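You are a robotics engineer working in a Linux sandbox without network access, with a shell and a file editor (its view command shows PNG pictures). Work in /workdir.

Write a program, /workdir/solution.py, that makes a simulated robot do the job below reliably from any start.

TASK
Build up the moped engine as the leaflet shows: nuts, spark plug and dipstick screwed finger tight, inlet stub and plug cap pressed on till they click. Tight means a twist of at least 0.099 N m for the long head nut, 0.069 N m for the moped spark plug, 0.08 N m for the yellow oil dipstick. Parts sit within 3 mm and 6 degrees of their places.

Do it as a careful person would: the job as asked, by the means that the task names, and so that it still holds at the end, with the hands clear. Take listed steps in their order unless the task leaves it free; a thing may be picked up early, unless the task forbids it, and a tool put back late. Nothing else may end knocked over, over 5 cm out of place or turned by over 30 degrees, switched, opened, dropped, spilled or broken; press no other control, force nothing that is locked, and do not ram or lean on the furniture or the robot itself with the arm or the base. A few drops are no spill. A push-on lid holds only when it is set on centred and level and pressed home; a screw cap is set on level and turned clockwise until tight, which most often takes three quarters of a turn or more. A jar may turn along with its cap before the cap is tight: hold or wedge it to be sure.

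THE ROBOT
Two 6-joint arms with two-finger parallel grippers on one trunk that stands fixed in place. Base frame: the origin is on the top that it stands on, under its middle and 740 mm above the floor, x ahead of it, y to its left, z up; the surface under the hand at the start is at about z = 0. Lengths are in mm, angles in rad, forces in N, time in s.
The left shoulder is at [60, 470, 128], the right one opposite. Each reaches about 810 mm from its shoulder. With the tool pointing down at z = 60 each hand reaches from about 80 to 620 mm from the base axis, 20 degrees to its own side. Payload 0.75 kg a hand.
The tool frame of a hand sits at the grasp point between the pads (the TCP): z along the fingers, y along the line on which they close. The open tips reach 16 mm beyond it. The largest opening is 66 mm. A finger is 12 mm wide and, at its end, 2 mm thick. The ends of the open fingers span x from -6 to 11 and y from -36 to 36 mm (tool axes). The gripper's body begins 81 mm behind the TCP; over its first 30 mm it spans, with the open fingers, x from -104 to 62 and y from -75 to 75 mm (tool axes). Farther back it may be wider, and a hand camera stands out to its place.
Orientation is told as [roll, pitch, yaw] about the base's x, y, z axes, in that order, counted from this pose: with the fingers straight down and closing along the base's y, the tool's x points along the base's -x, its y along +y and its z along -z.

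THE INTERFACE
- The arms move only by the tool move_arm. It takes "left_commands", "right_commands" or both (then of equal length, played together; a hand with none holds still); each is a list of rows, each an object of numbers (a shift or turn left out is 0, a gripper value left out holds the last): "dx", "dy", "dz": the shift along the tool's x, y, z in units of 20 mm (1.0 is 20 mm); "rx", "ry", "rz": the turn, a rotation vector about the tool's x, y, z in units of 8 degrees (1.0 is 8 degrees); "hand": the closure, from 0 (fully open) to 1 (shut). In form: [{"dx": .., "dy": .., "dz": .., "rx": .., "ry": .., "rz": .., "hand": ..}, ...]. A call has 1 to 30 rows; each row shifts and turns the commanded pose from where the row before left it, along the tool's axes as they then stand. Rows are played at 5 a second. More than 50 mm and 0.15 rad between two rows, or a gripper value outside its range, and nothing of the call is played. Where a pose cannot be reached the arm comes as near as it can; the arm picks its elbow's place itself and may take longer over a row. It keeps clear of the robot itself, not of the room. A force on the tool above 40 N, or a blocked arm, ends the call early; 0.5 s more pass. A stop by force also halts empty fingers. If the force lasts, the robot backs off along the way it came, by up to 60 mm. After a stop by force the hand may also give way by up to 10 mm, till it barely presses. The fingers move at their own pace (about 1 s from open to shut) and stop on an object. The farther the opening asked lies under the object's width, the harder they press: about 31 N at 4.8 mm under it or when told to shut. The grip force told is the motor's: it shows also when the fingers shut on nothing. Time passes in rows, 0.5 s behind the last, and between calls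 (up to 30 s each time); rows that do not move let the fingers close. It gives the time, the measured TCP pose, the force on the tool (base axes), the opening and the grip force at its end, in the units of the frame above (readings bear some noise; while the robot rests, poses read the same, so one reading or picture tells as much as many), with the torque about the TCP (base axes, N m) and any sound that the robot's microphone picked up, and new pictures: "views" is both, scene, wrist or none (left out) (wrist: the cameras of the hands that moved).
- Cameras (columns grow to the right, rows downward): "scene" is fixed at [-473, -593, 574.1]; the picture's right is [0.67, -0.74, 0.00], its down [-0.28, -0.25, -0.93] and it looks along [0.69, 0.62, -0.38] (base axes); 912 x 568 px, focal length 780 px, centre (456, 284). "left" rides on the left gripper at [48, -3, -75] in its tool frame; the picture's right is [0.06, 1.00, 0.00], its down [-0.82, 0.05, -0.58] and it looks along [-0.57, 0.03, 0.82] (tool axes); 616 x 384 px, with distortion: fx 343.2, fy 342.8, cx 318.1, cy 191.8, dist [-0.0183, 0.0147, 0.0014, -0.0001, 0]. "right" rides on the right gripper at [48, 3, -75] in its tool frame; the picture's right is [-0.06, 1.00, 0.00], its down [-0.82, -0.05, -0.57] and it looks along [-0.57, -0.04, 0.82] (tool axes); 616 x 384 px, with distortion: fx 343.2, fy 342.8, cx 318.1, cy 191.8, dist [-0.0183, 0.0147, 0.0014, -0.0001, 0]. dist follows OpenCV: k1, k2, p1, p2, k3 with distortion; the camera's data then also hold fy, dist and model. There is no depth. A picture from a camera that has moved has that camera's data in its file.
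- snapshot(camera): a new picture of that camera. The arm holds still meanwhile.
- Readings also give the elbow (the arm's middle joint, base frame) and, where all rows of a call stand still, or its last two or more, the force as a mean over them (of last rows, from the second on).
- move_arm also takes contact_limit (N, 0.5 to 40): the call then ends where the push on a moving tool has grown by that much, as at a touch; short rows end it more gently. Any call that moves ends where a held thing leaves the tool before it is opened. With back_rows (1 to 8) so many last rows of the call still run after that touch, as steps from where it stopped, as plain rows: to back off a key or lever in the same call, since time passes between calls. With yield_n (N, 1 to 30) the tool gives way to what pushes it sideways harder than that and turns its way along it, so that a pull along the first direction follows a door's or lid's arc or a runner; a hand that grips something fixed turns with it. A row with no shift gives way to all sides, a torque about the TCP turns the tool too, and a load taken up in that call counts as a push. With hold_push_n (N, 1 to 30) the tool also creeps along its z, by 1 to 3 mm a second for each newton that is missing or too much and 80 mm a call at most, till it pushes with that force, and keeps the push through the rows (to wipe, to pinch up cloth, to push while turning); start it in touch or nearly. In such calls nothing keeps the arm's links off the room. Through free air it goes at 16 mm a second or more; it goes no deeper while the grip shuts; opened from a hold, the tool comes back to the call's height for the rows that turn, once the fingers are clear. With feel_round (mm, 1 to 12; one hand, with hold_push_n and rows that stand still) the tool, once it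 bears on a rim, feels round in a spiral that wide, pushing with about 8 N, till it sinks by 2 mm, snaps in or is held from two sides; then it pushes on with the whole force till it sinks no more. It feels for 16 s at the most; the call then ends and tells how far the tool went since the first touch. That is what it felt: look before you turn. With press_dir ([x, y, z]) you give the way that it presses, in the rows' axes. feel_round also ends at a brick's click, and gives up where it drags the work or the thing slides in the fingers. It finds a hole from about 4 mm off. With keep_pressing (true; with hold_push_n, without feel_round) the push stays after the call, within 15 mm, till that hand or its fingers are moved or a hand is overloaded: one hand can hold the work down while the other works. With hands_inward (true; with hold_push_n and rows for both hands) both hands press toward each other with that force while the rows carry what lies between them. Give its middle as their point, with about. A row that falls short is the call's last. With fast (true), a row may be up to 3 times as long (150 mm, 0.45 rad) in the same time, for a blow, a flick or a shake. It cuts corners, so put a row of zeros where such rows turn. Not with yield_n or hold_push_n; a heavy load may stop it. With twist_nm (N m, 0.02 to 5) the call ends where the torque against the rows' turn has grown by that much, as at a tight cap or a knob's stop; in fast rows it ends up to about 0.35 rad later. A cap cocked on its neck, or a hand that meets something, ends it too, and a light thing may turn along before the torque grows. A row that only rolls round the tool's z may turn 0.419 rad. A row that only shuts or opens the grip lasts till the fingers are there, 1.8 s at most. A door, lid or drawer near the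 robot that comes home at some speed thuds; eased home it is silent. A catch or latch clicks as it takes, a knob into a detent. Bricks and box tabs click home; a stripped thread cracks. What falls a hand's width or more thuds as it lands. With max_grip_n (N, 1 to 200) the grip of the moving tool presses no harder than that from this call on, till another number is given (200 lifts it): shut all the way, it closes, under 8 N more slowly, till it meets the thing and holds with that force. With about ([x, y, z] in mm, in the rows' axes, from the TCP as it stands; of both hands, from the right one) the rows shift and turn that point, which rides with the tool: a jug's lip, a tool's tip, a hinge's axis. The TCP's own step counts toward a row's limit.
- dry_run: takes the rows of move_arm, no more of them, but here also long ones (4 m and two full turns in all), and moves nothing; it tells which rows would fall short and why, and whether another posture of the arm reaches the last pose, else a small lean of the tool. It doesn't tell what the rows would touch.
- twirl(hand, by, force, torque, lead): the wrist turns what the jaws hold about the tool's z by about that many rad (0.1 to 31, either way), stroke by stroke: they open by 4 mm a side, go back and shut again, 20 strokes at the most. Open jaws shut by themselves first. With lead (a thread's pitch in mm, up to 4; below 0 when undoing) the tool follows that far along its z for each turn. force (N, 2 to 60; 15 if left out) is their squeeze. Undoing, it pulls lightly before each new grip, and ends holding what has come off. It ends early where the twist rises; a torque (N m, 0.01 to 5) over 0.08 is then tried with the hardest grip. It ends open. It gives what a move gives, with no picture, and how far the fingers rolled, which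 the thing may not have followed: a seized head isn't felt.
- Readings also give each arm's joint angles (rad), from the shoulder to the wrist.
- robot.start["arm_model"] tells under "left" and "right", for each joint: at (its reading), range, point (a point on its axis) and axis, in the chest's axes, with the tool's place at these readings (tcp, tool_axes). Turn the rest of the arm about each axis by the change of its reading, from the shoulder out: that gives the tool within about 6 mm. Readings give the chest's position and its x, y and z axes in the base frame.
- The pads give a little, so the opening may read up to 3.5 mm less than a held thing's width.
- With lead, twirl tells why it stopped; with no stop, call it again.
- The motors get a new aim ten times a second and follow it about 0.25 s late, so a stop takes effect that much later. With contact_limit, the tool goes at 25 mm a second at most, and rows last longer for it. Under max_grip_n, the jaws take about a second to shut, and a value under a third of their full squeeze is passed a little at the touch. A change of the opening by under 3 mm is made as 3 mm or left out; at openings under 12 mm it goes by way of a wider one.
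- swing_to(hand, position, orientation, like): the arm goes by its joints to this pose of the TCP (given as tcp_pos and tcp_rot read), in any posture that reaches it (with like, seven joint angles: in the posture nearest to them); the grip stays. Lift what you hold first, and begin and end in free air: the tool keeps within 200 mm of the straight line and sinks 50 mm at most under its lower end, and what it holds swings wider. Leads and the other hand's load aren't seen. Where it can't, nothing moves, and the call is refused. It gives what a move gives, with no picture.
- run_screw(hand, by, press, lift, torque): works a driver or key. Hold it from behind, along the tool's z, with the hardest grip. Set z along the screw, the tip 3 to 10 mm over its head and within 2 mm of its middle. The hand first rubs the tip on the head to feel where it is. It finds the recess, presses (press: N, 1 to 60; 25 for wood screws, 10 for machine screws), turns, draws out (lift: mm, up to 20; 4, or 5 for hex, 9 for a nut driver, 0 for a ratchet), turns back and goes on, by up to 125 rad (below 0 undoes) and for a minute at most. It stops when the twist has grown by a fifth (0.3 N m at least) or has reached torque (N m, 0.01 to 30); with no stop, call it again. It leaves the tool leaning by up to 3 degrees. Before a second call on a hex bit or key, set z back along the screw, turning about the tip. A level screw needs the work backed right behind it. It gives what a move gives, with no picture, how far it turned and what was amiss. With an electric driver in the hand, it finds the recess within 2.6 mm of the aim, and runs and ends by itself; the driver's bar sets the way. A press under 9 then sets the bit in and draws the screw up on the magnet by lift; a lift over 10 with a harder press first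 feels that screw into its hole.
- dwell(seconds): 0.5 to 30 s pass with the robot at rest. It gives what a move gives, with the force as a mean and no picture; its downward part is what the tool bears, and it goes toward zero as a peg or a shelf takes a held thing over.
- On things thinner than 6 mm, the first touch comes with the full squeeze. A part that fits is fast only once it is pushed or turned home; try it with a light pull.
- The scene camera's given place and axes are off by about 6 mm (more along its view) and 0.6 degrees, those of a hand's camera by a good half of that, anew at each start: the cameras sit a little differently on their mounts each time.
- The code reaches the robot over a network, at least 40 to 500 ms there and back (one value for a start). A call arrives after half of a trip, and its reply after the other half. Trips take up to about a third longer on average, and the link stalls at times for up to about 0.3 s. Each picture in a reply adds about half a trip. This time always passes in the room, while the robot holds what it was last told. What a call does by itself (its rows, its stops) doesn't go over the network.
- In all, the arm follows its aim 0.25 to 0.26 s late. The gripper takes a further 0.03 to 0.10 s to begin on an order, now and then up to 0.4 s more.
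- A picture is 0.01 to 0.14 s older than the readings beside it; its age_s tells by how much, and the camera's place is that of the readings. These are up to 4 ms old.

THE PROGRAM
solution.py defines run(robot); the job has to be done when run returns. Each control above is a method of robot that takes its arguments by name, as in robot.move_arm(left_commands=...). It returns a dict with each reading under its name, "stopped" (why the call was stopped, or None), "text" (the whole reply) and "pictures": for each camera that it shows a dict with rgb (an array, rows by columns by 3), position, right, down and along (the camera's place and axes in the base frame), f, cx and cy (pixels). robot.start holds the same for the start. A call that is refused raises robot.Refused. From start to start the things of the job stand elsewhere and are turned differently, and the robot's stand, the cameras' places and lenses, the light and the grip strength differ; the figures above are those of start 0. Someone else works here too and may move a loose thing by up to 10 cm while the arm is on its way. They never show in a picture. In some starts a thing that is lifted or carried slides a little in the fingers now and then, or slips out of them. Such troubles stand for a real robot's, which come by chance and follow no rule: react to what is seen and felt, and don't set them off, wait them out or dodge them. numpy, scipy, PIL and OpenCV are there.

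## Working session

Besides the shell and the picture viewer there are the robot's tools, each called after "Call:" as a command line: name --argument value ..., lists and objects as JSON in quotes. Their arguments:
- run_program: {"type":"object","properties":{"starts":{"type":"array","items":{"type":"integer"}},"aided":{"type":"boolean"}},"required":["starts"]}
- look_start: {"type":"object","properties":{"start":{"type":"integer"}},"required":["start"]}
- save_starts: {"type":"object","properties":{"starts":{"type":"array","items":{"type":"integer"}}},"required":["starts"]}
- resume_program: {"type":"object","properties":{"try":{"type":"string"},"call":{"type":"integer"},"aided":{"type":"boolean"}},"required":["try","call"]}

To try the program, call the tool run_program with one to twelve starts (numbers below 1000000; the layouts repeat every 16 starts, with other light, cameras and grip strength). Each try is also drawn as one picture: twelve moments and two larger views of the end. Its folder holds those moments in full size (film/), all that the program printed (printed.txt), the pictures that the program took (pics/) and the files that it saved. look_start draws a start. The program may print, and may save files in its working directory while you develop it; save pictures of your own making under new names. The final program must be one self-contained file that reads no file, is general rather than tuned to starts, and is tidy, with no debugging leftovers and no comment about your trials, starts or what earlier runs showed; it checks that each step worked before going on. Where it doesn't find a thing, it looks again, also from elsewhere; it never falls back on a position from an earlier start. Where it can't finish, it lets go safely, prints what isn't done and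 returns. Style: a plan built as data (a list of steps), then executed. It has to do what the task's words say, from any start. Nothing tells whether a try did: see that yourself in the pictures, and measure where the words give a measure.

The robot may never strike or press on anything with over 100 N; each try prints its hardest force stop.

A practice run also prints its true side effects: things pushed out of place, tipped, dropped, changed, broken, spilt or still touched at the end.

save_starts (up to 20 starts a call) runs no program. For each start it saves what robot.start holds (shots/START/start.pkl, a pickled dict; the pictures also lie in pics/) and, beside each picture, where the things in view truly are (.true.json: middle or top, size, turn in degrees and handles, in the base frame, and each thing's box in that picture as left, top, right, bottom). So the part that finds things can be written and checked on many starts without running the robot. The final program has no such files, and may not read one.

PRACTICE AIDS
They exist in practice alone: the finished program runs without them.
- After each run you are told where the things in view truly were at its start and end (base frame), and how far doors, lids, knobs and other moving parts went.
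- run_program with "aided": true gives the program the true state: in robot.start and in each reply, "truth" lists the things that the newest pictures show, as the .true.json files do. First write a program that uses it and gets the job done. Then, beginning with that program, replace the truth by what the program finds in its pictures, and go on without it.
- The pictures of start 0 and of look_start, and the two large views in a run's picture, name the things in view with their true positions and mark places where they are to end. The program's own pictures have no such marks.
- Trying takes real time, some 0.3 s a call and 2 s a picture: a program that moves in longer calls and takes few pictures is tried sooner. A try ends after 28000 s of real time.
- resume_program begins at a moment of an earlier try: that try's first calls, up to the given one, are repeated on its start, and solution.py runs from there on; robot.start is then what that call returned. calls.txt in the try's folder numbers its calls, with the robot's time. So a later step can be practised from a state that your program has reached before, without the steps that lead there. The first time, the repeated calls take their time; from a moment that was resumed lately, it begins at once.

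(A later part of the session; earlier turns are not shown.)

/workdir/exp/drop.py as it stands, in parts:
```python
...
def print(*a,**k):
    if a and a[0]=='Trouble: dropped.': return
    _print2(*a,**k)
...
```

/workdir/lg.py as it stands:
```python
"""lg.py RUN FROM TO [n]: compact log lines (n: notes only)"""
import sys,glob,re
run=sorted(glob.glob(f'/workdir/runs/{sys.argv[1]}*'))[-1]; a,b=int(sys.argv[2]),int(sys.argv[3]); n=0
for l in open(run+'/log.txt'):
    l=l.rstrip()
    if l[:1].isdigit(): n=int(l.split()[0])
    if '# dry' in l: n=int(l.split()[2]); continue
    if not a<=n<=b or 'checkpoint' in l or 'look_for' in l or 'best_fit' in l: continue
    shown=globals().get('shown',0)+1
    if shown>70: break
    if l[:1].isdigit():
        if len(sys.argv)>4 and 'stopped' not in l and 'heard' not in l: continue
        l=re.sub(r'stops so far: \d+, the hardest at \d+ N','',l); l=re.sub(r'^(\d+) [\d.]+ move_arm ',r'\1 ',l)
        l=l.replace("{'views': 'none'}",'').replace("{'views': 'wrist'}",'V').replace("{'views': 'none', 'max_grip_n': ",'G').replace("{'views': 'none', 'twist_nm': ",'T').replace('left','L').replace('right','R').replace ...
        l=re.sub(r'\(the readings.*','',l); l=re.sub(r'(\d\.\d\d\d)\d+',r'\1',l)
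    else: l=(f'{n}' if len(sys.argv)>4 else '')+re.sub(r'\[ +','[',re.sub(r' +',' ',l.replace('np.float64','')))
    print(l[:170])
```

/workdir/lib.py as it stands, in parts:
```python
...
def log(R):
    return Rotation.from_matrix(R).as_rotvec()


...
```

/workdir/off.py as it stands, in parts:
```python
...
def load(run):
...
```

```bash
cd /workdir; python3 lg.py 043_start47 1202 1300 | cut -c1-150 | grep -v "# dry" | head -70; grep -c "# dry" runs/043_start47/log.txt
```

```text
 # pick head nut [156. -375. 6.] ((-11.8), 'right', 'z', 13.5, 'd', 3, 'open', 35, 'tilt', 24) 5.7s
1223 L 10  [264.8 407.9 292.5] [1.6 -0.7 2.7] [0.02 -0.01 0.06] 22.3 0.1
1225 R 12 V [169.4 -362.3 73.7] [-0.1 -0.6 2.3] [0.0 0.03 -0.01] 24.8 0.1
1227 R 30  [173.6 -374.3 73.6] [-0.2 -0.4 1.3] [-0.06 0.03 0.07] 24.8 0.1
1228 R 4 V [173.4 -374.2 73.0] [0.9 -0.5 1.8] [-0.03 0.02 0.01] 24.8 0.0
 # sight head nut 2 40 [156. -375. 6.] -> [([156.0, -374.0, 7.0], 91), ([156.0, -374.0, 7.0], 91)] 0s
 # pick head nut [156. -374. 7.] ((-11.3), 'right', 'z', 13.5, 'd', 4, 'open', 35, 'tilt', 24) 6.0s
1242 R 2 G200} [172.9 -374.3 72.5] [2.6 -0.4 0.0] [-0.02 0.01 0.01] 34.9 0.0
1244 R 25 V [159.6 -345.6 38.5] [0.7 0.1 1.2] [-0.04 0.03 0.01] 34.9 0.0
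1245 R 3  [158.8 -352.5 25.2] [0.1 1.5 1.4] [-0.01 -0.01 -0.05] 34.9 0.1
1246 R 2  [158.3 -356.0 25.1] [0.7 1.7 0.1] [-0.01 0.03 -0.07] 34.9 0.0
1247 R 2  [157.5 -355.7 26.4] [-0.3 1.5 -1.6] [-0.02 -0.01 0.0] 34.9 0.1
1248 R 2  [159.5 -353.9 26.3] [1.5 2.0 -0.3] [-0.01 0.04 -0.07] 34.9 0.1
1249 R 3  [158.5 -357.5 14.4] [-2.8 3.1 20.2] [-0.17 -0.22 0.06] 34.3 0.0
1250 R 2 G200} [161.8 -358.1 14.4] [2.1 2.8 18.6] [-0.16 -0.26 0.07] 26.4 33.0
1251 R 7 V [164.4 -341.0 42.2] [-0.4 -1.6 -1.9] [0.0 -0.03 0.0] 26.4 32.7
 # held moved [0.3 0.2 -0.1] [-0.3 0.3 -0.2] off plan [2.9 0.2 1. ] [-0.3 0.1 -0.2] q0.84
1253 R 30  [155.7 36.7 47.8] [0.5 0.9 0.2] [-0.02 0.0 0.02] 26.4 32.5
1254 R 6 V [155.8 36.5 30.6] [-0.5 0.8 0.9] [-0.02 0.0 0.0] 26.4 32.9
 # held moved [0.1 -0.1 -0.2] [0.6 -0. 0.3] off plan [3. 0.1 0.8] [0.3 0.1 0.1] q0.81
1255 R 4  [156.7 36.7 19.1] [0.4 0.3 1.3] [-0.03 0.0 0.01] 26.4 33.1
1256 R 2 G200} [157.1 36.7 17.0] [1.2 0.9 4.7] [-0.11 0.09 0.11] 36.6 0.9
1257 R 4  [171.3 31.7 53.0] [-0.2 -0.9 -2.2] [0.03 -0.01 -0.02] 36.4 0.1
 # pick head nut [153. 37. 9.] ((-4.0), 'right', 'z', 4, 'd', 7, 'open', 26, 'tilt', 0) 0.1s
1259 R 9 V [159.3 36.9 85.5] [-0.6 -3.9 -0.2] [0.07 -0.02 0.02] 36.4 0.0
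1261 R 24 V [141.6 27.9 80.6] [0.1 4.0 0.2] [-0.03 -0.02 -0.06] 36.4 0.0
 # sight head nut 2 40 [153. 37. 9.] -> [([152.0, 38.0, 7.0], 90), ([153.0, 38.0, 8.0], 96)] 0s
 # pick head nut [152. 38. 7.] ((-4.0), 'right', 'z', 4, 'd', 5.5, 'open', 26, 'tilt', 0) 0.1s
1262 R 2 G200} [141.6 27.3 80.7] [0.9 3.0 -0.7] [0.03 0.03 -0.06] 26.4 0.0
1264 R 10 V [157.8 56.6 55.7] [-1.0 -6.1 -0.3] [-0.03 0.0 0.05] 26.4 0.1
1265 R 4  [154.7 56.9 37.6] [0.5 1.1 2.0] [-0.03 0.01 0.09] 26.4 0.1
1266 R 2  [154.3 55.0 33.7] [0.9 1.3 1.4] [-0.03 0.01 0.04] 26.4 0.0
1267 R 3  [154.1 55.1 18.7] [0.2 1.7 1.1] [-0.04 0.04 -0.05] 26.4 0.1
1268 R 2 G200} [154.0 53.8 18.4] [-0.6 -1.3 1.5] [0.02 -0.03 -0.04] 13.8 32.9
1269 R 7 V [154.5 55.2 53.3] [-1.0 -0.1 -2.4] [0.02 -0.05 -0.01] 13.8 32.6
 # held moved [0.7 0.2 0.1] [0. 0.3 -0. ] off plan [-0.3 0.2 0.2] [0. 0. -0.] q0.77
1271 R 30  [222.6 -125.0 182.7] [2.7 2.2 -0.5] [-0.01 -0.04 0.05] 13.8 32.7
1272 R 5 V [223.1 -126.7 184.5] [2.4 2.5 -0.3] [0.02 -0.04 0.06] 13.8 32.8
 # held moved [-0. -0. 0.] [0.1 -0. -0. ] off plan [-0.3 0.2 0.2] [0.2 -0. -0. ] q0.79
1274 L 21 V [152.4 -82.7 211.0] [0.8 4.2 -1.3] [0.0 0.06 0.07] 22.3 0.1
1276 L 22 V [238.2 -42.9 213.2] [1.3 -4.4 0.9] [0.0 -0.02 0.07] 22.3 0.0
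1278 L 27  [263.3 408.6 289.9] [1.8 -0.6 1.0] [-0.01 -0.03 -0.03] 22.3 0.1
 # witness [171, 168] sees [0.4 0.4 -0.2] [-0. 0.5 0.2] off plan [0. 0.5 0. ] [0.1 0.5 0.2] q0.76
1279 L 2 G200} [263.1 409.7 289.9] [0.7 -0.6 0.6] [0.03 -0.05 0.02] 26.2 0.1
1281 L 23 V [206.9 -93.2 227.4] [-0.3 3.8 -0.2] [0.04 0.0 0.07] 26.2 0.1
1282 L 3  [212.4 -98.9 214.4] [-0.4 5.7 -1.7] [0.04 0.02 -0.01] 26.2 0.0
1283 L 2  [214.9 -100.1 214.5] [-0.5 5.8 -2.4] [-0.01 0.0 0.01] 26.2 0.1
1284 L 3  [217.8 -106.4 203.7] [0.3 -0.5 1.8] [0.06 -0.01 0.04] 26.2 0.0
1285 L 2 G200} [217.6 -106.0 201.6] [-0.1 3.8 -0.2] [-0.04 -0.03 0.07] 12.1 33.4
1286 R 2 G200} [222.8 -127.7 185.0] [0.4 0.2 -0.1] [0.0 -0.05 0.01] 24.8 0.1
1287 R 5  [247.7 -160.2 210.2] [-0.7 0.5 -2.6] [0.07 -0.02 -0.01] 24.8 0.2
1289 R 18  [269.0 -392.1 287.5] [-0.4 0.6 -0.7] [0.07 -0.05 -0.05] 24.8 0.0
1290 snapshot {'camera': 'L'}
 # held moved [-0.7 0. -0.2] [-0.1 -0.1 0.7] off plan [-0.7 0. -0.8] [-0.1 -0.1 0.7] q0.73
28
```

```bash
cd /workdir && rm RESUME; python3 lg.py 042_start46 84 133 | cut -c1-150 | grep -v "# dry\|# pick" | head -70
```

```text
85 R 20 V [286.7 120.2 154.7] [0.7 2.6 0.3] [-0.07 0.09 0.01] 25.2 33.6
 # held moved [-0.2 -0.1 0.4] [1.3 -0.5 -0.8] off plan [0.2 1. -0.9] [0.4 -0.2 0.6] q0.62
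87 L 19 V [174.5 131.1 147.2] [-0.1 -0.1 1.3] [0.04 0.03 0.01] 24.8 0.0
89 L 12 V [206.1 212.4 147.3] [-0.6 -2.7 0.6] [0.01 0.0 0.05] 24.8 0.0
91 L 14  [264.7 402.5 288.1] [-1.3 0.5 -2.1] [0.0 -0.04 0.02] 24.8 0.1
 # witness [220, 220] sees [1.4 -0.5 2.3] [-0.9 0.1 -0.1] off plan [1.6 0.5 1.4] [-0.5 -0.1 0.4] q0.43
92 R 3  [286.2 118.8 146.6] [0.8 1.4 0.6] [0.05 0.01 0.02] 25.2 32.9
93 R 2  [286.3 118.9 146.3] [-0.9 -2.6 0.4] [0.02 0.0 -0.01] 25.2 33.0
94 R 2  [288.0 119.7 147.0] [1.5 2.3 1.3] [-0.04 0.01 -0.03] 25.2 33.3
95 R 2  [287.1 118.4 145.2] [-1.1 -2.5 -0.2] [0.05 -0.02 -0.01] 25.2 33.1
96 R 7 V [286.7 119.4 134.8] [0.1 -0.2 0.3] [-0.04 0.0 0.0] 25.2 33.0
 # held moved [0. 0. 0.1] [-0.1 0.1 -0.3] off plan [0.2 1. -0.8] [0.4 -0.1 0.3] q0.64
 # entered [-0.3 -0.8 -7. ]
97 R 5  [286.8 117.9 126.5] [-3.6 -6.5 12.5] [-0.29 -0.03 -0.1] 25.2 33.2
98 R 2  [287.0 117.7 126.4] [0.8 3.0 1.7] [-0.14 -0.03 -0.09] 25.2 32.9
99 R 2 G200} [286.7 117.9 126.4] [1.1 4.0 1.5] [-0.05 -0.03 -0.06] 34.3 0.1
100 R 4  [274.5 104.8 149.9] [1.4 3.7 -0.6] [0.01 0.06 0.04] 34.3 0.1
102 R 30  [275.0 73.4 219.9] [-0.9 -2.2 -0.3] [-0.04 0.0 0.04] 34.3 0.1
103 R 9 V [274.8 70.2 226.4] [-2.1 -4.1 -2.1] [0.01 -0.01 0.03] 34.3 0.1
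105 R 9 V [256.9 33.1 289.4] [-0.2 0.7 -0.8] [0.05 0.0 0.05] 34.3 0.0
 # sits False [1.7 2.9 0.9] False
 # Trouble: the reed block does not sit on its seat.
106 R 2 G200} [256.3 33.0 291.8] [1.9 2.7 -0.1] [0.02 0.0 0.04] 38.4 0.1
108 R 10  [282.9 103.8 152.8] [-0.2 0.0 2.4] [-0.07 0.02 0.03] 38.4 0.2
109 R 4  [287.2 112.3 136.3] [-2.6 -4.3 -0.3] [-0.03 0.02 -0.03] 38.4 0.0
110 R 3  [290.8 118.0 124.2] [-2.1 -5.4 -0.2] [-0.05 0.04 0.02] 38.4 0.1
111 R 2 G200} [291.7 119.1 124.8] [-2.2 -4.4 -0.3] [-0.06 0.09 0.03] 25.8 33.0
112 R 3  [291.7 119.5 124.8] [-5.0 -14.7 3.4] [-0.25 -0.07 0.12] 25.8 33.1
113 R 2  [291.9 119.5 124.8] [1.2 3.7 1.4] [-0.15 -0.03 0.0] 25.8 32.7
114 R 2 G200} [292.2 119.3 124.7] [1.2 4.4 0.8] [-0.05 0.04 0.0] 34.0 0.0
115 R 4  [282.3 104.8 148.0] [2.0 5.0 0.1] [0.0 -0.06 -0.01] 34.0 0.0
117 R 11 V [275.7 70.4 224.7] [-3.7 -5.1 -2.9] [0.0 -0.06 -0.04] 34.0 0.0
119 R 9 V [255.7 34.0 293.5] [2.8 4.5 2.0] [0.01 0.0 0.03] 34.0 0.0
 # sits False [1.5 2.9 1.5] False
 # Trouble: the reed block does not sit on its seat.
120 R 2 G200} [254.2 32.9 294.7] [-0.4 -1.6 -2.1] [0.01 -0.05 0.06] 37.7 0.1
122 R 9  [283.1 104.0 151.9] [0.4 0.0 1.8] [-0.05 0.02 0.02] 37.7 0.1
123 R 3  [287.6 113.8 134.7] [-1.7 -4.9 -0.6] [-0.09 -0.01 0.0] 37.7 0.0
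124 R 3  [292.7 119.0 124.6] [-1.3 -5.2 -0.7] [-0.06 0.07 -0.04] 37.7 0.0
125 R 2 G200} [292.1 119.6 124.5] [-1.9 -4.6 0.2] [-0.04 0.06 -0.02] 25.8 33.1
126 R 4  [292.1 120.0 124.4] [-2.6 -5.8 8.5] [-0.32 -0.01 0.03] 25.8 33.0
127 R 2  [292.1 120.0 124.5] [-0.2 -1.9 -1.1] [-0.04 -0.07 -0.01] 25.8 33.5
128 R 2 G200} [292.9 120.2 124.9] [0.8 0.6 -0.4] [-0.03 0.05 0.0] 34.0 0.0
129 R 4  [282.5 105.4 148.0] [2.0 6.5 0.1] [0.04 -0.03 -0.01] 34.0 0.0
131 R 11 V [274.0 71.3 224.8] [-2.9 -5.6 -2.1] [0.03 -0.01 -0.04] 34.0 0.0
133 R 9 V [255.8 34.4 288.8] [0.8 1.9 -1.3] [0.07 0.0 0.05] 34.0 0.0
 # sits True [1. 2.1 1. ] False
```

```bash
cd /workdir && python3 lg.py 042_start43 205 262 | cut -c1-150 | grep -v "# dry\|# pick" | head -70
```

```text
205 L 5  [263.1 173.6 330.3] [-0.5 -0.1 -2.1] [0.02 0.0 0.04] 24.2 0.0
207 L 25  [274.0 397.2 286.9] [-0.8 -0.4 -2.1] [-0.04 -0.04 -0.06] 24.2 0.1
208 snapshot {'camera': 'R'}
 # held moved [-0.9 -0.1 -0.1] [-0.2 -0.1 -2.4] off plan [0.8 -0.1 1.1] [-0.2 0.2 -2.4] q0.49
210 R 18 V [289.4 -22.4 172.6] [1.0 3.1 0.3] [0.05 -0.02 -0.05] 10.8 28.4
212 R 18 V [260.9 -4.0 187.6] [-1.6 -4.5 -0.2] [-0.05 -0.03 0.02] 10.8 28.1
214 R 26 V [330.0 -21.8 172.3] [-3.8 -5.3 -0.8] [0.02 -0.05 0.0] 10.8 27.4
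 # fit line_up moved [-0.2 -1.8 -0.5] [-0. 0. 0.1] q0.65 n1236
216 R 20 V [290.2 -35.1 158.9] [2.0 2.9 0.7] [0.02 0.02 0.04] 10.8 27.7
 # held moved [0.3 -0. 0. ] [0.1 -0.5 0.6] off plan [1.1 -0.1 1.1] [-0.1 -0.4 -1.8] q0.48
218 L 18 V [163.6 3.9 155.2] [1.1 3.7 -0.3] [0.01 0.04 0.01] 24.2 0.0
220 L 12 V [197.0 120.5 176.2] [0.4 -3.3 0.0] [0.03 0.01 0.05] 24.2 0.2
222 L 16  [275.1 395.1 288.7] [-2.6 -0.4 -3.2] [0.0 -0.05 0.03] 24.2 0.1
 # witness [221, 279] sees [-0.5 0.1 0. ] [0.2 1.6 -2.8] off plan [0.6 -0.1 1.1] [0. 1.3 -4.6] q0.61
223 R 2  [288.1 -34.8 159.4] [-3.0 -4.3 -0.2] [-0.01 -0.02 -0.05] 10.8 27.8
224 R 2  [289.7 -35.6 159.2] [-1.1 -2.2 0.3] [-0.02 0.01 0.02] 10.8 27.9
225 R 7 V [291.8 -35.1 147.2] [1.1 2.0 0.7] [-0.04 0.05 0.03] 10.8 27.7
 # held moved [-0.1 -0. -0. ] [0. 0.3 -0.3] off plan [1. -0.1 1. ] [-0.1 -0.1 -2.1] q0.48
 # entered [1.1 -1.3 -7.9]
226 R 5  [290.1 -35.5 135.4] [1.1 1.0 0.7] [-0.02 0.01 0.01] 10.8 27.6 stopped in row 4 (R hand): the force on the tool passed its limit at 40 N 
227 520.6 swing_to R 0 {'hand': 'R' 'like': [1.068 0.471 0.0 1.213 0.038 1.438 0.019]} [290.3 -35.5 135.4] [0.7 -0.4 0.0] [-0.06 0.11 0.06] 10.8 27.8 
 # Trouble: the right arm was stopped in row 4 (right hand): the force on the tool passed its limit at 40 N (the readings are from after the stop); th
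228 R 2  [290.3 -35.5 135.4] [-0.2 0.2 1.0] [-0.06 0.06 0.02] 10.8 27.8  
229 R 2 G200} [290.8 -35.4 135.2] [0.5 -1.8 -0.4] [0.04 -0.02 0.05] 18.9 0.0  
230 R 4  [290.7 -35.0 165.4] [0.1 0.9 -1.7] [0.05 -0.01 0.02] 18.9 0.2  
232 R 11 V [299.1 -53.3 177.2] [1.2 3.5 1.0] [-0.03 0.05 -0.01] 18.9 0.1  
234 R 24 V [306.5 -44.9 174.8] [-2.9 -3.6 -2.2] [0.03 -0.01 0.03] 18.9 0.0  
 # sits False [-0.3 -0.2 4.6] False
 # Trouble: the dipstick does not sit on its seat.
235 R 2 G200} [306.2 -44.4 174.3] [-3.8 -4.4 -1.6] [0.03 -0.04 0.0] 22.9 0.2  
237 R 13  [289.9 -36.0 163.1] [1.6 4.6 0.5] [0.0 0.0 -0.03] 22.9 0.2  
238 R 3  [289.0 -36.7 144.5] [2.4 4.0 0.6] [-0.05 0.0 -0.02] 22.9 0.1  
239 R 3  [289.4 -35.9 133.7] [0.7 1.3 1.2] [-0.06 -0.02 0.03] 22.9 0.1  
240 R 2 G200} [289.8 -36.6 133.1] [-0.3 -0.8 2.6] [0.04 -0.03 0.07] 10.8 28.1  
241 R 3  [289.9 -36.7 133.2] [-4.9 -7.5 2.0] [-0.04 -0.11 -0.06] 10.8 27.6  
242 R 5  [289.9 -36.7 133.2] [-0.9 -0.5 2.8] [-0.04 0.03 -0.01] 10.8 28.7  
243 R 7 T0.064} [289.3 -37.8 132.4] [-2.1 -2.8 -0.8] [0.03 0.22 0.05] 10.8 27.4  
244 R 2  [289.3 -37.8 132.5] [-0.6 -0.4 -0.7] [-0.05 0.15 0.01] 10.8 27.1  
245 R 2 G200} [290.1 -37.3 132.8] [-0.5 -0.4 -0.8] [-0.03 0.02 0.01] 45.0 0.1  
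246 R 8  [289.1 -37.2 132.8] [-0.3 0.2 0.4] [-0.06 0.02 0.0] 45.0 0.1  
247 R 2  [289.4 -36.8 132.3] [-3.4 -4.7 -1.0] [0.03 0.02 0.04] 45.0 0.0  
248 R 2 G200} [289.4 -36.9 132.4] [-2.3 -4.3 1.0] [0.0 -0.05 0.0] 10.8 28.8  
249 R 5  [289.4 -36.9 132.4] [-1.3 -2.8 1.0] [-0.04 0.05 0.0] 10.8 27.7  
250 R 8 T0.064} [289.7 -37.0 132.1] [-1.5 -2.8 -0.1] [0.12 0.19 0.06] 10.8 28.1  
251 R 2  [289.7 -37.1 132.1] [-1.8 -2.1 -0.5] [0.05 0.09 -0.09] 10.8 28.3  
252 R 2 G200} [290.3 -36.9 132.1] [-0.4 0.1 -1.0] [-0.04 0.05 -0.06] 45.0 0.0  
253 R 8  [290.2 -36.2 133.4] [-0.4 0.3 -0.9] [0.0 0.04 -0.03] 45.0 0.0  
254 R 2  [290.6 -35.6 132.3] [1.1 3.7 1.2] [-0.05 0.0 -0.03] 45.0 0.0  
255 R 2 G200} [289.9 -35.5 131.7] [0.0 2.5 2.9] [-0.07 0.1 0.05] 10.8 27.9  
256 R 5  [289.9 -35.5 131.7] [0.0 -1.1 3.3] [-0.04 0.06 -0.02] 10.8 28.1  
257 R 8 T0.064} [289.3 -38.3 130.8] [-1.1 -2.4 5.8] [-0.29 0.29 0.06] 10.8 27.6  
258 R 2  [289.3 -38.3 130.8] [0.4 0.8 3.3] [-0.13 0.17 -0.05] 10.8 27.9  
259 R 2 G200} [290.1 -37.5 130.9] [0.4 0.1 -0.3] [0.01 0.02 0.02] 45.0 0.0  
260 R 8  [289.2 -37.6 131.0] [0.7 0.3 -0.5] [-0.05 0.06 0.0] 45.0 0.1  
261 R 2  [289.4 -36.5 131.2] [-0.5 -1.9 -1.4] [-0.03 -0.02 -0.03] 45.0 0.0  
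262 R 2 G200} [290.1 -35.6 132.1] [0.7 1.0 -1.2] [-0.09 -0.02 0.02] 10.8 28.1  
```

```bash
cd /workdir && python3 lg.py 042_start43 828 990 | cut -c1-130 | grep -v "# dry\|# pick" | awk 'NR<=12 || /G200|#|T0/' | head -130
```

```text
828 R 17 V [263.9 -31.7 258.1] [-0.2 -0.9 -0.2] [-0.04 -0.02 -0.03] 24.8 0.1  
830 R 13 V [201.6 29.0 251.9] [0.1 -4.7 -1.3] [0.02 0.03 0.05] 24.8 0.1  
832 R 15  [274.6 -393.7 294.4] [0.8 0.5 -1.1] [-0.02 -0.02 -0.05] 24.8 0.1  
 # witness [220, 220] sees [-0.5 -0.3 0.5] [0.1 -0.4 0.3] off plan [-0.7 -0.4 0.7] [0.1 -0. 0.5] q0.69
833 L 2  [317.5 73.6 243.8] [2.9 -3.9 1.8] [0.02 -0.01 0.06] 12.1 28.3  
834 L 2  [317.6 74.6 246.0] [-2.2 1.1 -1.9] [-0.02 -0.03 0.05] 12.1 27.5  
835 L 2  [318.5 72.7 247.4] [-0.1 -1.0 -0.7] [0.06 -0.01 0.09] 12.1 27.8  
836 L 8 V [317.8 72.9 236.2] [3.1 -5.0 -0.2] [0.01 0.06 -0.03] 12.1 28.3  
 # held moved [-0.3 -0. 0.1] [-0.1 -0.4 0.6] off plan [-0.5 -0.2 0.3] [-0.1 0. 0.8] q0.51
 # entered [-0.5 1.1 -6.7]
837 L 3  [317.9 72.9 236.0] [-2.1 3.5 -2.0] [-0.13 -0.08 -0.05] 12.1 27.7  
838 L 5  [317.9 72.8 236.1] [1.4 -2.3 4.1] [0.03 0.05 0.0] 12.1 28.7  
839 L 7 T0.079} [318.3 72.7 235.7] [2.9 -4.4 6.9] [0.16 0.07 0.05] 12.1 27.9  
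841 L 2 G200} [318.5 73.0 235.7] [2.7 -2.9 1.1] [0.01 0.05 -0.03] 35.0 0.0  
844 L 2 G200} [318.4 73.8 234.5] [-2.1 3.7 0.6] [-0.06 -0.11 0.02] 12.1 28.1  
846 L 13 T0.079} [317.4 73.4 234.0] [-2.9 2.1 -0.1] [0.01 0.04 0.07] 12.1 28.6  
848 L 2 G200} [318.2 73.0 233.8] [2.7 -3.5 2.0] [0.02 0.07 -0.01] 35.3 0.0  
851 L 2 G200} [318.3 73.4 235.0] [-3.0 2.8 0.3] [-0.02 -0.02 0.03] 12.1 27.8  
853 L 13 T0.079} [317.9 73.0 234.4] [-0.3 -1.3 3.6] [0.05 0.17 0.06] 12.1 28.4  
855 L 2 G200} [318.4 71.7 234.4] [0.4 -1.9 0.5] [-0.02 -0.04 0.0] 35.0 0.2  
858 L 2 G200} [318.2 71.6 234.8] [-1.8 3.1 0.6] [0.02 0.0 0.07] 12.1 27.5  
860 L 13 T0.079} [319.1 72.0 234.4] [0.1 -1.2 0.6] [0.07 0.1 0.01] 12.1 28.1  
862 L 2 G200} [319.8 71.0 234.1] [-0.3 -1.5 0.0] [-0.02 -0.05 -0.03] 35.0 0.1  
865 L 2 G200} [318.1 72.4 232.6] [-1.2 3.1 -0.2] [-0.03 0.03 -0.04] 12.1 27.6  
867 L 13 T0.079} [318.3 72.4 231.7] [1.2 -4.7 6.5] [0.14 0.06 0.06] 12.1 28.1  
869 L 2 G200} [318.8 73.1 230.3] [2.0 -3.5 1.2] [0.02 0.05 -0.03] 35.0 0.1  
872 L 2 G200} [318.3 72.8 230.2] [-2.0 2.1 -0.2] [-0.11 -0.18 0.03] 12.1 27.8  
874 L 13 T0.079} [318.4 72.8 229.3] [0.2 0.3 0.4] [0.03 0.11 0.04] 12.1 27.6  
876 L 2 G200} [319.0 72.6 229.4] [1.3 -1.1 0.7] [0.0 0.06 -0.08] 35.0 0.0  
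879 L 2 G200} [323.2 92.9 224.4] [-10.0 26.5 1.0] [0.6 0.31 -0.62] 26.7 27.5  
 # Trouble: the head nut is not between the fingers.
880 L 2 G200} [328.7 92.1 224.7] [-4.9 21.7 -1.4] [0.55 0.23 -0.68] 37.8 3.1  
 # sits True [-0. 0.3 1.3] False
 # Trouble: the head nut is not fast.
886 L 2 G200} [294.7 63.7 282.3] [-0.3 0.2 -0.8] [-0.04 -0.04 0.07] 25.7 0.1  
893 L 2 G200} [321.3 70.4 230.7] [3.4 -3.9 -0.2] [0.25 -0.02 -0.03] 12.4 27.7  
896 L 8 T0.079} [315.3 74.6 229.6] [-8.5 15.5 5.4] [0.18 0.08 0.08] 12.1 28.2  
```

```bash
cd /workdir && python3 lg.py 042_start43 868 990 | cut -c1-130 | grep -v "# dry\|# pick" | head -125; cat > an79.py <<'E'
import pickle,sys,numpy as np
f=open(f'runs/{sys.argv[1]}/log.pkl','rb'); a,b=int(sys.argv[2]),int(sys.argv[3])
while True:
    try: n,name,kw,r=pickle.load(f)
    except EOFError: break
    if a<=n<=b and name=='move_arm': print(n,r['left_joint angles'],r['left_tcp_rot'],[round(x['rz'],2) for x in kw.get('left_commands',[])][:4])
E
python3 an79.py 042_start43 868 880
```

```text
868 L 2  [318.3 72.5 231.7] [2.5 -3.9 4.5] [0.06 0.12 -0.07] 12.1 28.3  
869 L 2 G200} [318.8 73.1 230.3] [2.0 -3.5 1.2] [0.02 0.05 -0.03] 35.0 0.1  
870 L 13  [318.5 72.7 230.5] [1.1 -1.1 1.3] [0.01 0.0 -0.05] 35.0 0.1  
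871 L 3  [317.3 73.0 230.5] [-1.1 2.7 -0.5] [-0.02 -0.04 0.05] 35.0 0.0  
872 L 2 G200} [318.3 72.8 230.2] [-2.0 2.1 -0.2] [-0.11 -0.18 0.03] 12.1 27.8  
873 L 5  [318.3 72.8 230.2] [-1.5 0.1 0.3] [-0.07 0.0 0.04] 12.1 28.5  
874 L 13 T0.079} [318.4 72.8 229.3] [0.2 0.3 0.4] [0.03 0.11 0.04] 12.1 27.6  
875 L 2  [318.4 72.8 229.3] [0.8 -1.4 2.6] [0.03 0.12 -0.09] 12.1 28.3  
876 L 2 G200} [319.0 72.6 229.4] [1.3 -1.1 0.7] [0.0 0.06 -0.08] 35.0 0.0  
877 L 13  [328.1 92.0 224.4] [-5.2 21.3 -1.1] [0.18 -0.06 -0.99] 36.9 4.6  
878 L 4  [327.9 92.3 224.4] [-7.7 26.4 -4.0] [0.21 -0.03 -0.82] 36.6 4.5  
879 L 2 G200} [323.2 92.9 224.4] [-10.0 26.5 1.0] [0.6 0.31 -0.62] 26.7 27.5  
 # Trouble: the head nut is not between the fingers.
880 L 2 G200} [328.7 92.1 224.7] [-4.9 21.7 -1.4] [0.55 0.23 -0.68] 37.8 3.1  
881 L 5  [328.6 91.1 225.3] [-5.2 11.0 -26.5] [-0.09 -0.53 -0.26] 36.6 0.1  
883 L 9 V [329.5 95.6 226.9] [8.9 1.8 -8.2] [0.62 -0.13 -0.64] 37.2 1.3  
885 L 24 V [295.4 63.1 282.4] [1.2 -1.5 0.0] [-0.02 0.04 0.06] 36.6 0.1  
 # sits True [-0. 0.3 1.3] False
 # Trouble: the head nut is not fast.
886 L 2 G200} [294.7 63.7 282.3] [-0.3 0.2 -0.8] [-0.04 -0.04 0.07] 25.7 0.1  
888 L 8  [312.3 66.1 267.6] [-2.5 5.1 -3.6] [0.01 -0.09 0.03] 25.7 0.0  
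889 L 4  [316.7 65.2 249.0] [3.6 -5.9 2.7] [0.02 0.07 0.04] 25.7 0.0  
890 L 2  [317.1 71.4 248.1] [1.7 -4.7 1.4] [-0.06 -0.01 0.02] 25.7 0.1  
891 L 2  [317.2 72.0 245.5] [2.5 -5.1 2.1] [0.01 0.08 0.07] 25.7 0.1  
892 L 3  [317.9 67.8 230.7] [3.4 -5.3 1.7] [0.05 0.02 -0.03] 25.7 0.2  
893 L 2 G200} [321.3 70.4 230.7] [3.4 -3.9 -0.2] [0.25 -0.02 -0.03] 12.4 27.7  
894 L 3  [321.1 70.2 230.5] [-2.2 8.9 -0.3] [-0.11 0.0 -0.01] 12.1 28.1  
895 L 5  [321.2 70.2 230.5] [0.1 4.7 3.4] [0.26 0.02 -0.05] 12.1 28.4  
896 L 8 T0.079} [315.3 74.6 229.6] [-8.5 15.5 5.4] [0.18 0.08 0.08] 12.1 28.2  
897 L 2  [315.3 74.6 229.7] [-1.0 5.5 1.0] [0.08 0.01 -0.05] 12.1 27.7  
898 L 2 G200} [314.0 70.2 229.9] [-0.3 1.9 -0.4] [0.02 0.0 -0.04] 35.3 0.0  
899 L 13  [312.9 69.7 232.5] [-1.2 2.4 -1.3] [0.02 -0.03 -0.03] 35.3 0.0  
900 L 3  [317.2 66.3 232.7] [1.9 -2.8 1.5] [0.07 0.0 0.05] 35.3 0.1  
901 L 2 G200} [317.5 65.7 231.8] [2.5 -4.0 3.0] [0.06 0.07 0.01] 11.2 28.3  
902 L 5  [317.5 65.7 231.7] [-1.6 5.9 -0.8] [0.0 -0.05 0.06] 11.2 27.9  
903 L 13 T0.079} [313.3 67.4 231.3] [0.5 0.0 0.2] [0.17 0.01 -0.08] 11.2 28.3 stopped in row 3 (L hand): the torque grew by the am
904 1875.2 swing_to L 0 {'hand': 'L' 'like': [0.984 0.394 0.0 1.014 0.061 1.686 1.759]} [313.3 67.3 231.3] [-2.5 7.6 -0.7] [-0.11 
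905 L 2  [313.4 67.3 231.4] [-2.9 7.9 -0.4] [0.01 -0.15 -0.03] 11.2 28.1  
906 L 2 G200} [311.9 63.8 233.5] [-2.0 2.3 -2.9] [0.0 -0.03 -0.03] 24.2 0.1  
907 L 3  [321.3 73.1 233.7] [2.3 -4.1 1.7] [-0.03 0.02 0.06] 24.2 0.0  
908 L 2 G200} [320.2 74.6 233.6] [1.7 -3.6 1.6] [0.09 0.09 0.06] 12.1 27.8  
909 L 1  [320.2 74.5 233.6] [1.1 -3.3 0.0] [0.12 0.09 0.06] 12.1 28.2  
910 L 1  [320.3 74.4 233.6] [1.1 -3.9 0.2] [0.17 0.1 0.05] 12.1 27.8  
911 L 1  [320.4 74.3 233.6] [0.5 -4.0 0.1] [0.14 0.05 0.04] 12.1 28.2  
912 L 1  [320.4 74.3 233.6] [1.6 -3.2 1.6] [0.16 0.06 0.07] 12.1 28.4  
913 L 1  [320.5 74.1 233.6] [1.7 -4.0 4.4] [0.17 0.13 0.05] 12.1 27.8  
914 L 1  [320.5 74.1 233.6] [1.9 -3.7 -0.5] [0.12 0.16 0.06] 12.1 28.5  
915 L 1  [320.8 74.1 233.7] [1.5 -3.8 0.4] [0.12 0.13 0.06] 12.1 28.7  
916 L 1  [320.8 74.0 233.7] [0.9 -2.4 0.4] [0.06 0.11 0.06] 12.1 27.9  
917 L 1  [320.9 73.9 233.7] [1.7 -3.9 0.2] [0.14 0.1 0.01] 12.1 28.1  
918 L 1  [320.9 73.8 233.6] [1.8 -3.5 -0.6] [0.15 0.14 0.07] 12.1 27.8  
919 L 1  [321.0 73.7 233.6] [1.7 -4.1 -0.5] [0.12 0.12 0.03] 12.1 28.3  
920 L 2  [320.9 73.7 233.6] [-1.9 5.3 0.1] [0.07 -0.06 -0.05] 12.1 28.3  
921 L 2 G200} [318.8 71.4 233.9] [-1.9 3.1 -1.9] [0.04 0.01 -0.01] 35.3 0.0  
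922 L 3  [317.9 71.1 236.9] [-1.9 3.7 -2.5] [-0.01 -0.03 -0.04] 35.3 0.0  
923 L 3  [314.8 66.7 231.6] [2.4 -4.7 1.8] [0.04 0.03 0.02] 35.3 0.0  
924 L 2 G200} [316.8 65.9 230.9] [6.5 -7.6 -0.2] [-0.01 0.03 -0.02] 11.2 27.5  
925 L 5  [316.9 65.9 230.9] [0.6 1.8 2.9] [0.11 0.1 -0.09] 11.2 28.6  
926 L 13 T0.079} [308.9 62.5 230.6] [0.2 -3.9 0.6] [-0.04 -0.08 -0.04] 0.0 20.6 stopped in row 3 (L hand): the torque grew by the 
927 1902.6 swing_to L 0 {'hand': 'L' 'like': [1.0 0.394 0.0 1.016 0.054 1.677 1.705]} [308.2 60.5 232.6] [-0.8 0.4 -0.9] [0.08 0.0
928 L 2  [306.0 58.0 233.7] [-0.3 1.9 -1.7] [0.02 0.01 -0.09] 0.0 21.3  
929 L 2 G200} [305.5 57.8 234.7] [-2.0 3.0 -1.4] [0.03 0.02 -0.02] 23.9 0.1  
930 L 4  [320.6 74.0 232.8] [1.8 -3.6 1.7] [-0.05 0.01 0.02] 23.9 0.0  
931 L 2 G200} [320.5 74.5 232.7] [2.1 -4.5 0.0] [0.0 0.07 0.03] 13.3 28.2  
932 L 1  [320.8 74.8 232.8] [2.7 -4.5 -0.2] [0.1 0.12 0.08] 12.1 28.1  
933 L 1  [320.9 74.7 232.8] [2.0 -5.3 0.5] [0.11 0.13 0.08] 12.1 27.9  
934 L 1  [320.9 74.6 232.8] [2.3 -4.1 0.2] [0.03 0.16 0.05] 12.1 28.2  
935 L 1  [321.0 74.5 232.8] [2.9 -4.3 1.9] [0.08 0.12 0.09] 12.1 28.4  
936 L 1  [321.1 74.4 232.8] [2.5 -4.6 0.3] [0.14 0.11 0.08] 12.1 27.4  
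937 L 1  [321.1 74.3 232.8] [2.3 -3.8 0.0] [0.11 0.15 0.1] 12.1 28.0  
868 [0.977, 0.387, 0.0, 1.023, 0.038, 1.684, -2.84] [0.05, 0.033, 2.462] [-0.12, 0.0]
869 [0.979, 0.387, 0.0, 1.028, 0.037, 1.681, -2.834] [0.047, 0.031, 2.468] [0.0, 0.0]
870 [0.979, 0.387, 0.0, 1.028, 0.038, 1.679, 2.396] [-0.004, 0.06, 1.414] [-2.88, -2.88, -2.88, -2.88]
871 [0.979, 0.386, 0.0, 1.03, 0.044, 1.682, 2.403] [0.004, 0.06, 1.419] [0.05, 0.0, -0.0]
872 [0.976, 0.389, 0.0, 1.025, 0.047, 1.684, 2.403] [0.005, 0.061, 1.423] [0.0, 0.0]
873 [0.976, 0.389, 0.0, 1.025, 0.047, 1.686, 2.403] [0.005, 0.061, 1.423] [-0.07, -0.0, -0.0, -0.0]
874 [0.976, 0.391, 0.0, 1.025, 0.044, 1.686, -2.836] [0.054, 0.024, 2.466] [2.89, 2.89, 2.89, 2.89]
875 [0.976, 0.393, 0.0, 1.025, 0.044, 1.686, -2.841] [0.052, 0.025, 2.461] [-0.09, -0.0]
876 [0.976, 0.391, 0.0, 1.025, 0.042, 1.684, -2.838] [0.051, 0.026, 2.466] [0.0, 0.0]
877 [0.946, 0.386, 0.0, 1.049, 0.019, 1.716, 2.353] [0.019, 0.006, 1.405] [-2.88, -2.88, -2.88, -2.88]
878 [0.946, 0.389, 0.0, 1.044, 0.019, 1.723, 2.367] [0.023, 0.004, 1.419] [0.08, 0.0, 0.0, -0.0]
879 [0.951, 0.389, 0.0, 1.045, 0.024, 1.737, 2.375] [0.038, -0.005, 1.42] [0.0, 0.0]
880 [0.944, 0.393, 0.0, 1.038, 0.021, 1.726, 2.377] [0.026, 0.002, 1.431] [0.0, 0.0]
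```

```bash
cd /workdir && for a in "042_start37 985 992" "042_start43 1013 1020" "041_start41 803 811" "041_start34 1038 1045" "042_start38 376 385"; do echo == $a; python3 lg.py $a | cut -c1-140 | grep -v "# dry\|# bring\|# Trou"; done
```

```text
== 042_start37 985 992
986 R 23 V [339.1 -157.7 89.1] [-1.4 -2.8 0.7] [0.03 0.03 0.03] 24.8 0.1
 # sight head nut 2 40 [348. -167. 18.] -> [([348.0, -167.0, 19.0], 91), ([348.0, -167.0, 19.0], 91)] 0s
 # pick head nut [348. -167. 19.] ((-10.6), 'right', 'z', 4, 'd', 3, 'open', 20, 'tilt', 15) 0.4s
987 R 2 G200} [339.4 -157.4 89.3] [-1.0 -2.5 -0.4] [-0.01 0.05 0.0] 19.8 0.1
989 R 11 V [340.8 -180.0 63.1] [2.4 2.7 -0.4] [0.0 0.07 -0.03] 19.8 0.0
990 R 3  [344.2 -180.3 46.2] [-0.3 0.3 1.5] [-0.04 0.04 0.03] 19.8 0.0
991 R 3  [346.6 -179.0 36.4] [-8.5 -6.3 9.4] [0.07 -0.17 0.0] 19.1 0.0
992 R 4  [338.6 -180.2 63.2] [-0.2 -0.3 -2.5] [0.02 -0.06 0.0] 19.8 0.0
 # pick head nut [349. -168. 19.] ((-12.0), 'right', 'z', 13.5, 'd', 4, 'open', 39, 'tilt', 12) 0.4s
== 042_start43 1013 1020
1014 L 17  [273.5 393.7 292.0] [-2.1 -0.6 -1.9] [0.03 -0.04 0.04] 22.6 0.1  
 # witness [168, 175] sees [0.1 0.8 0.6] [-2.3 0.1 -0.4] off plan [2.1 0.8 0.8] [-2.2 0.4 -0.6] q0.67
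1015 L 2 G200} [273.7 393.9 292.2] [-2.6 0.2 -1.5] [0.04 -0.04 0.05] 26.4 0.0  
1017 L 21 V [194.6 -102.6 233.3] [0.2 5.1 -3.1] [0.02 -0.01 0.04] 26.4 0.1  
1018 L 4  [209.5 -105.8 217.6] [-0.7 5.7 -1.2] [0.0 0.01 -0.01] 26.4 0.0  
1019 L 3  [212.6 -112.2 209.4] [-1.6 3.9 -1.1] [0.03 -0.05 0.02] 26.4 0.1  
1020 L 4  [198.4 -96.8 225.7] [-0.2 -3.6 1.4] [-0.04 -0.05 -0.08] 26.4 0.1  
== 041_start41 803 811
803 L 15  [279.4 397.6 288.5] [-0.6 -0.6 0.8] [0.03 0.04 0.02] 22.4 0.1
 # witness [167, 220] sees [-0.2 0.5 2.2] [1.5 1.3 -0.4] off plan [0.7 0.8 1.3] [17. 1.8 -0.1] q0.70
804 L 2 G200} [280.2 397.7 288.3] [-0.5 -0.8 0.8] [0.01 0.02 0.05] 26.5 0.0
806 L 27 V [164.6 -3.9 366.7] [-1.3 2.2 -2.9] [0.03 0.01 0.05] 26.5 0.0
807 L 3  [162.8 -17.9 356.3] [-1.0 2.2 -2.5] [0.08 0.04 0.01] 26.5 0.1
808 L 3  [164.6 -28.9 344.9] [0.2 2.5 -1.7] [0.04 -0.02 -0.06] 26.5 0.1
809 L 2 G200} [164.4 -29.2 345.4] [-0.2 2.1 -1.3] [-0.05 -0.09 0.0] 18.1 27.2
810 L 2 G200} [164.4 -29.3 345.4] [-1.0 2.1 -0.9] [-0.01 -0.07 -0.05] 26.0 0.0
811 L 4  [162.9 -4.3 369.4] [-1.0 0.3 -1.6] [-0.07 -0.03 -0.01] 26.0 0.0
== 041_start34 1038 1045
1038 R 23 V [191.4 -102.0 77.4] [-0.5 -4.4 -0.1] [0.02 0.04 0.02] 24.8 0.1
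 # sight head nut 2 40 [196. -104. 6.] -> [([196.0, -103.0, 7.0], 90), ([196.0, -103.0, 7.0], 90)] 0s
 # pick head nut [196. -103. 7.] ((-4.1), 'right', 'z', 4, 'd', 5.5, 'open', 26, 'tilt', 0) 0.1s
1039 R 2 G200} [191.4 -101.7 77.5] [-0.5 -2.4 -0.4] [0.05 0.02 0.06] 24.8 0.1
1041 R 16 V [191.5 -105.4 51.2] [0.6 3.2 -0.2] [-0.04 0.02 -0.02] 24.8 0.1
1042 R 3  [191.9 -105.9 35.7] [-0.3 0.6 1.6] [-0.03 0.08 -0.03] 24.8 0.1
1043 R 2  [191.6 -107.2 34.2] [0.6 1.1 1.1] [-0.05 0.0 -0.01] 24.8 0.0
1044 R 3  [192.4 -105.9 24.5] [-3.4 -3.3 7.4] [0.86 -1.05 -0.16] 24.8 0.1
1045 R 4  [189.4 -107.5 51.8] [0.0 0.1 -2.3] [0.08 -0.04 -0.04] 24.8 0.0
 # pick head nut [196. -103. 7.] ((-5.6), 'right', 'z', 4, 'd', 5.5, 'open', 26, 'tilt', 0) 0.2s
== 042_start38 376 385
377 L 2 G200} [233.0 387.5 120.0] [1.2 -0.3 1.3] [0.05 0.04 -0.01] 65.9 0.1
379 L 10 V [264.4 399.3 69.4] [-1.5 -0.3 -0.9] [0.06 0.02 0.0] 65.9 0.1
380 L 4  [262.8 397.8 51.0] [0.3 0.2 1.4] [-0.04 0.07 0.01] 65.9 0.2
381 L 2  [264.6 398.8 49.9] [1.0 0.3 1.1] [0.02 0.05 0.02] 65.9 0.1
382 L 3  [264.5 399.9 37.3] [0.8 0.7 1.2] [-0.01 0.07 -0.05] 65.9 0.0
383 L 2 G200} [264.4 397.7 38.1] [2.0 -1.8 5.6] [-0.39 0.13 -0.02] 33.5 32.9
384 L 2 G200} [264.5 397.9 38.2] [-0.3 1.5 -1.0] [0.0 -0.02 -0.02] 65.9 0.0
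385 L 4  [262.6 399.4 72.1] [-1.0 -1.3 -1.9] [0.0 -0.06 0.03] 65.9 0.1
 # pick green base gasket [264. 397. 25.] ((-1.2), 'left', 'z', -3, 'd', 4, 'open', 66, 'tilt', 0) 0.7s
```

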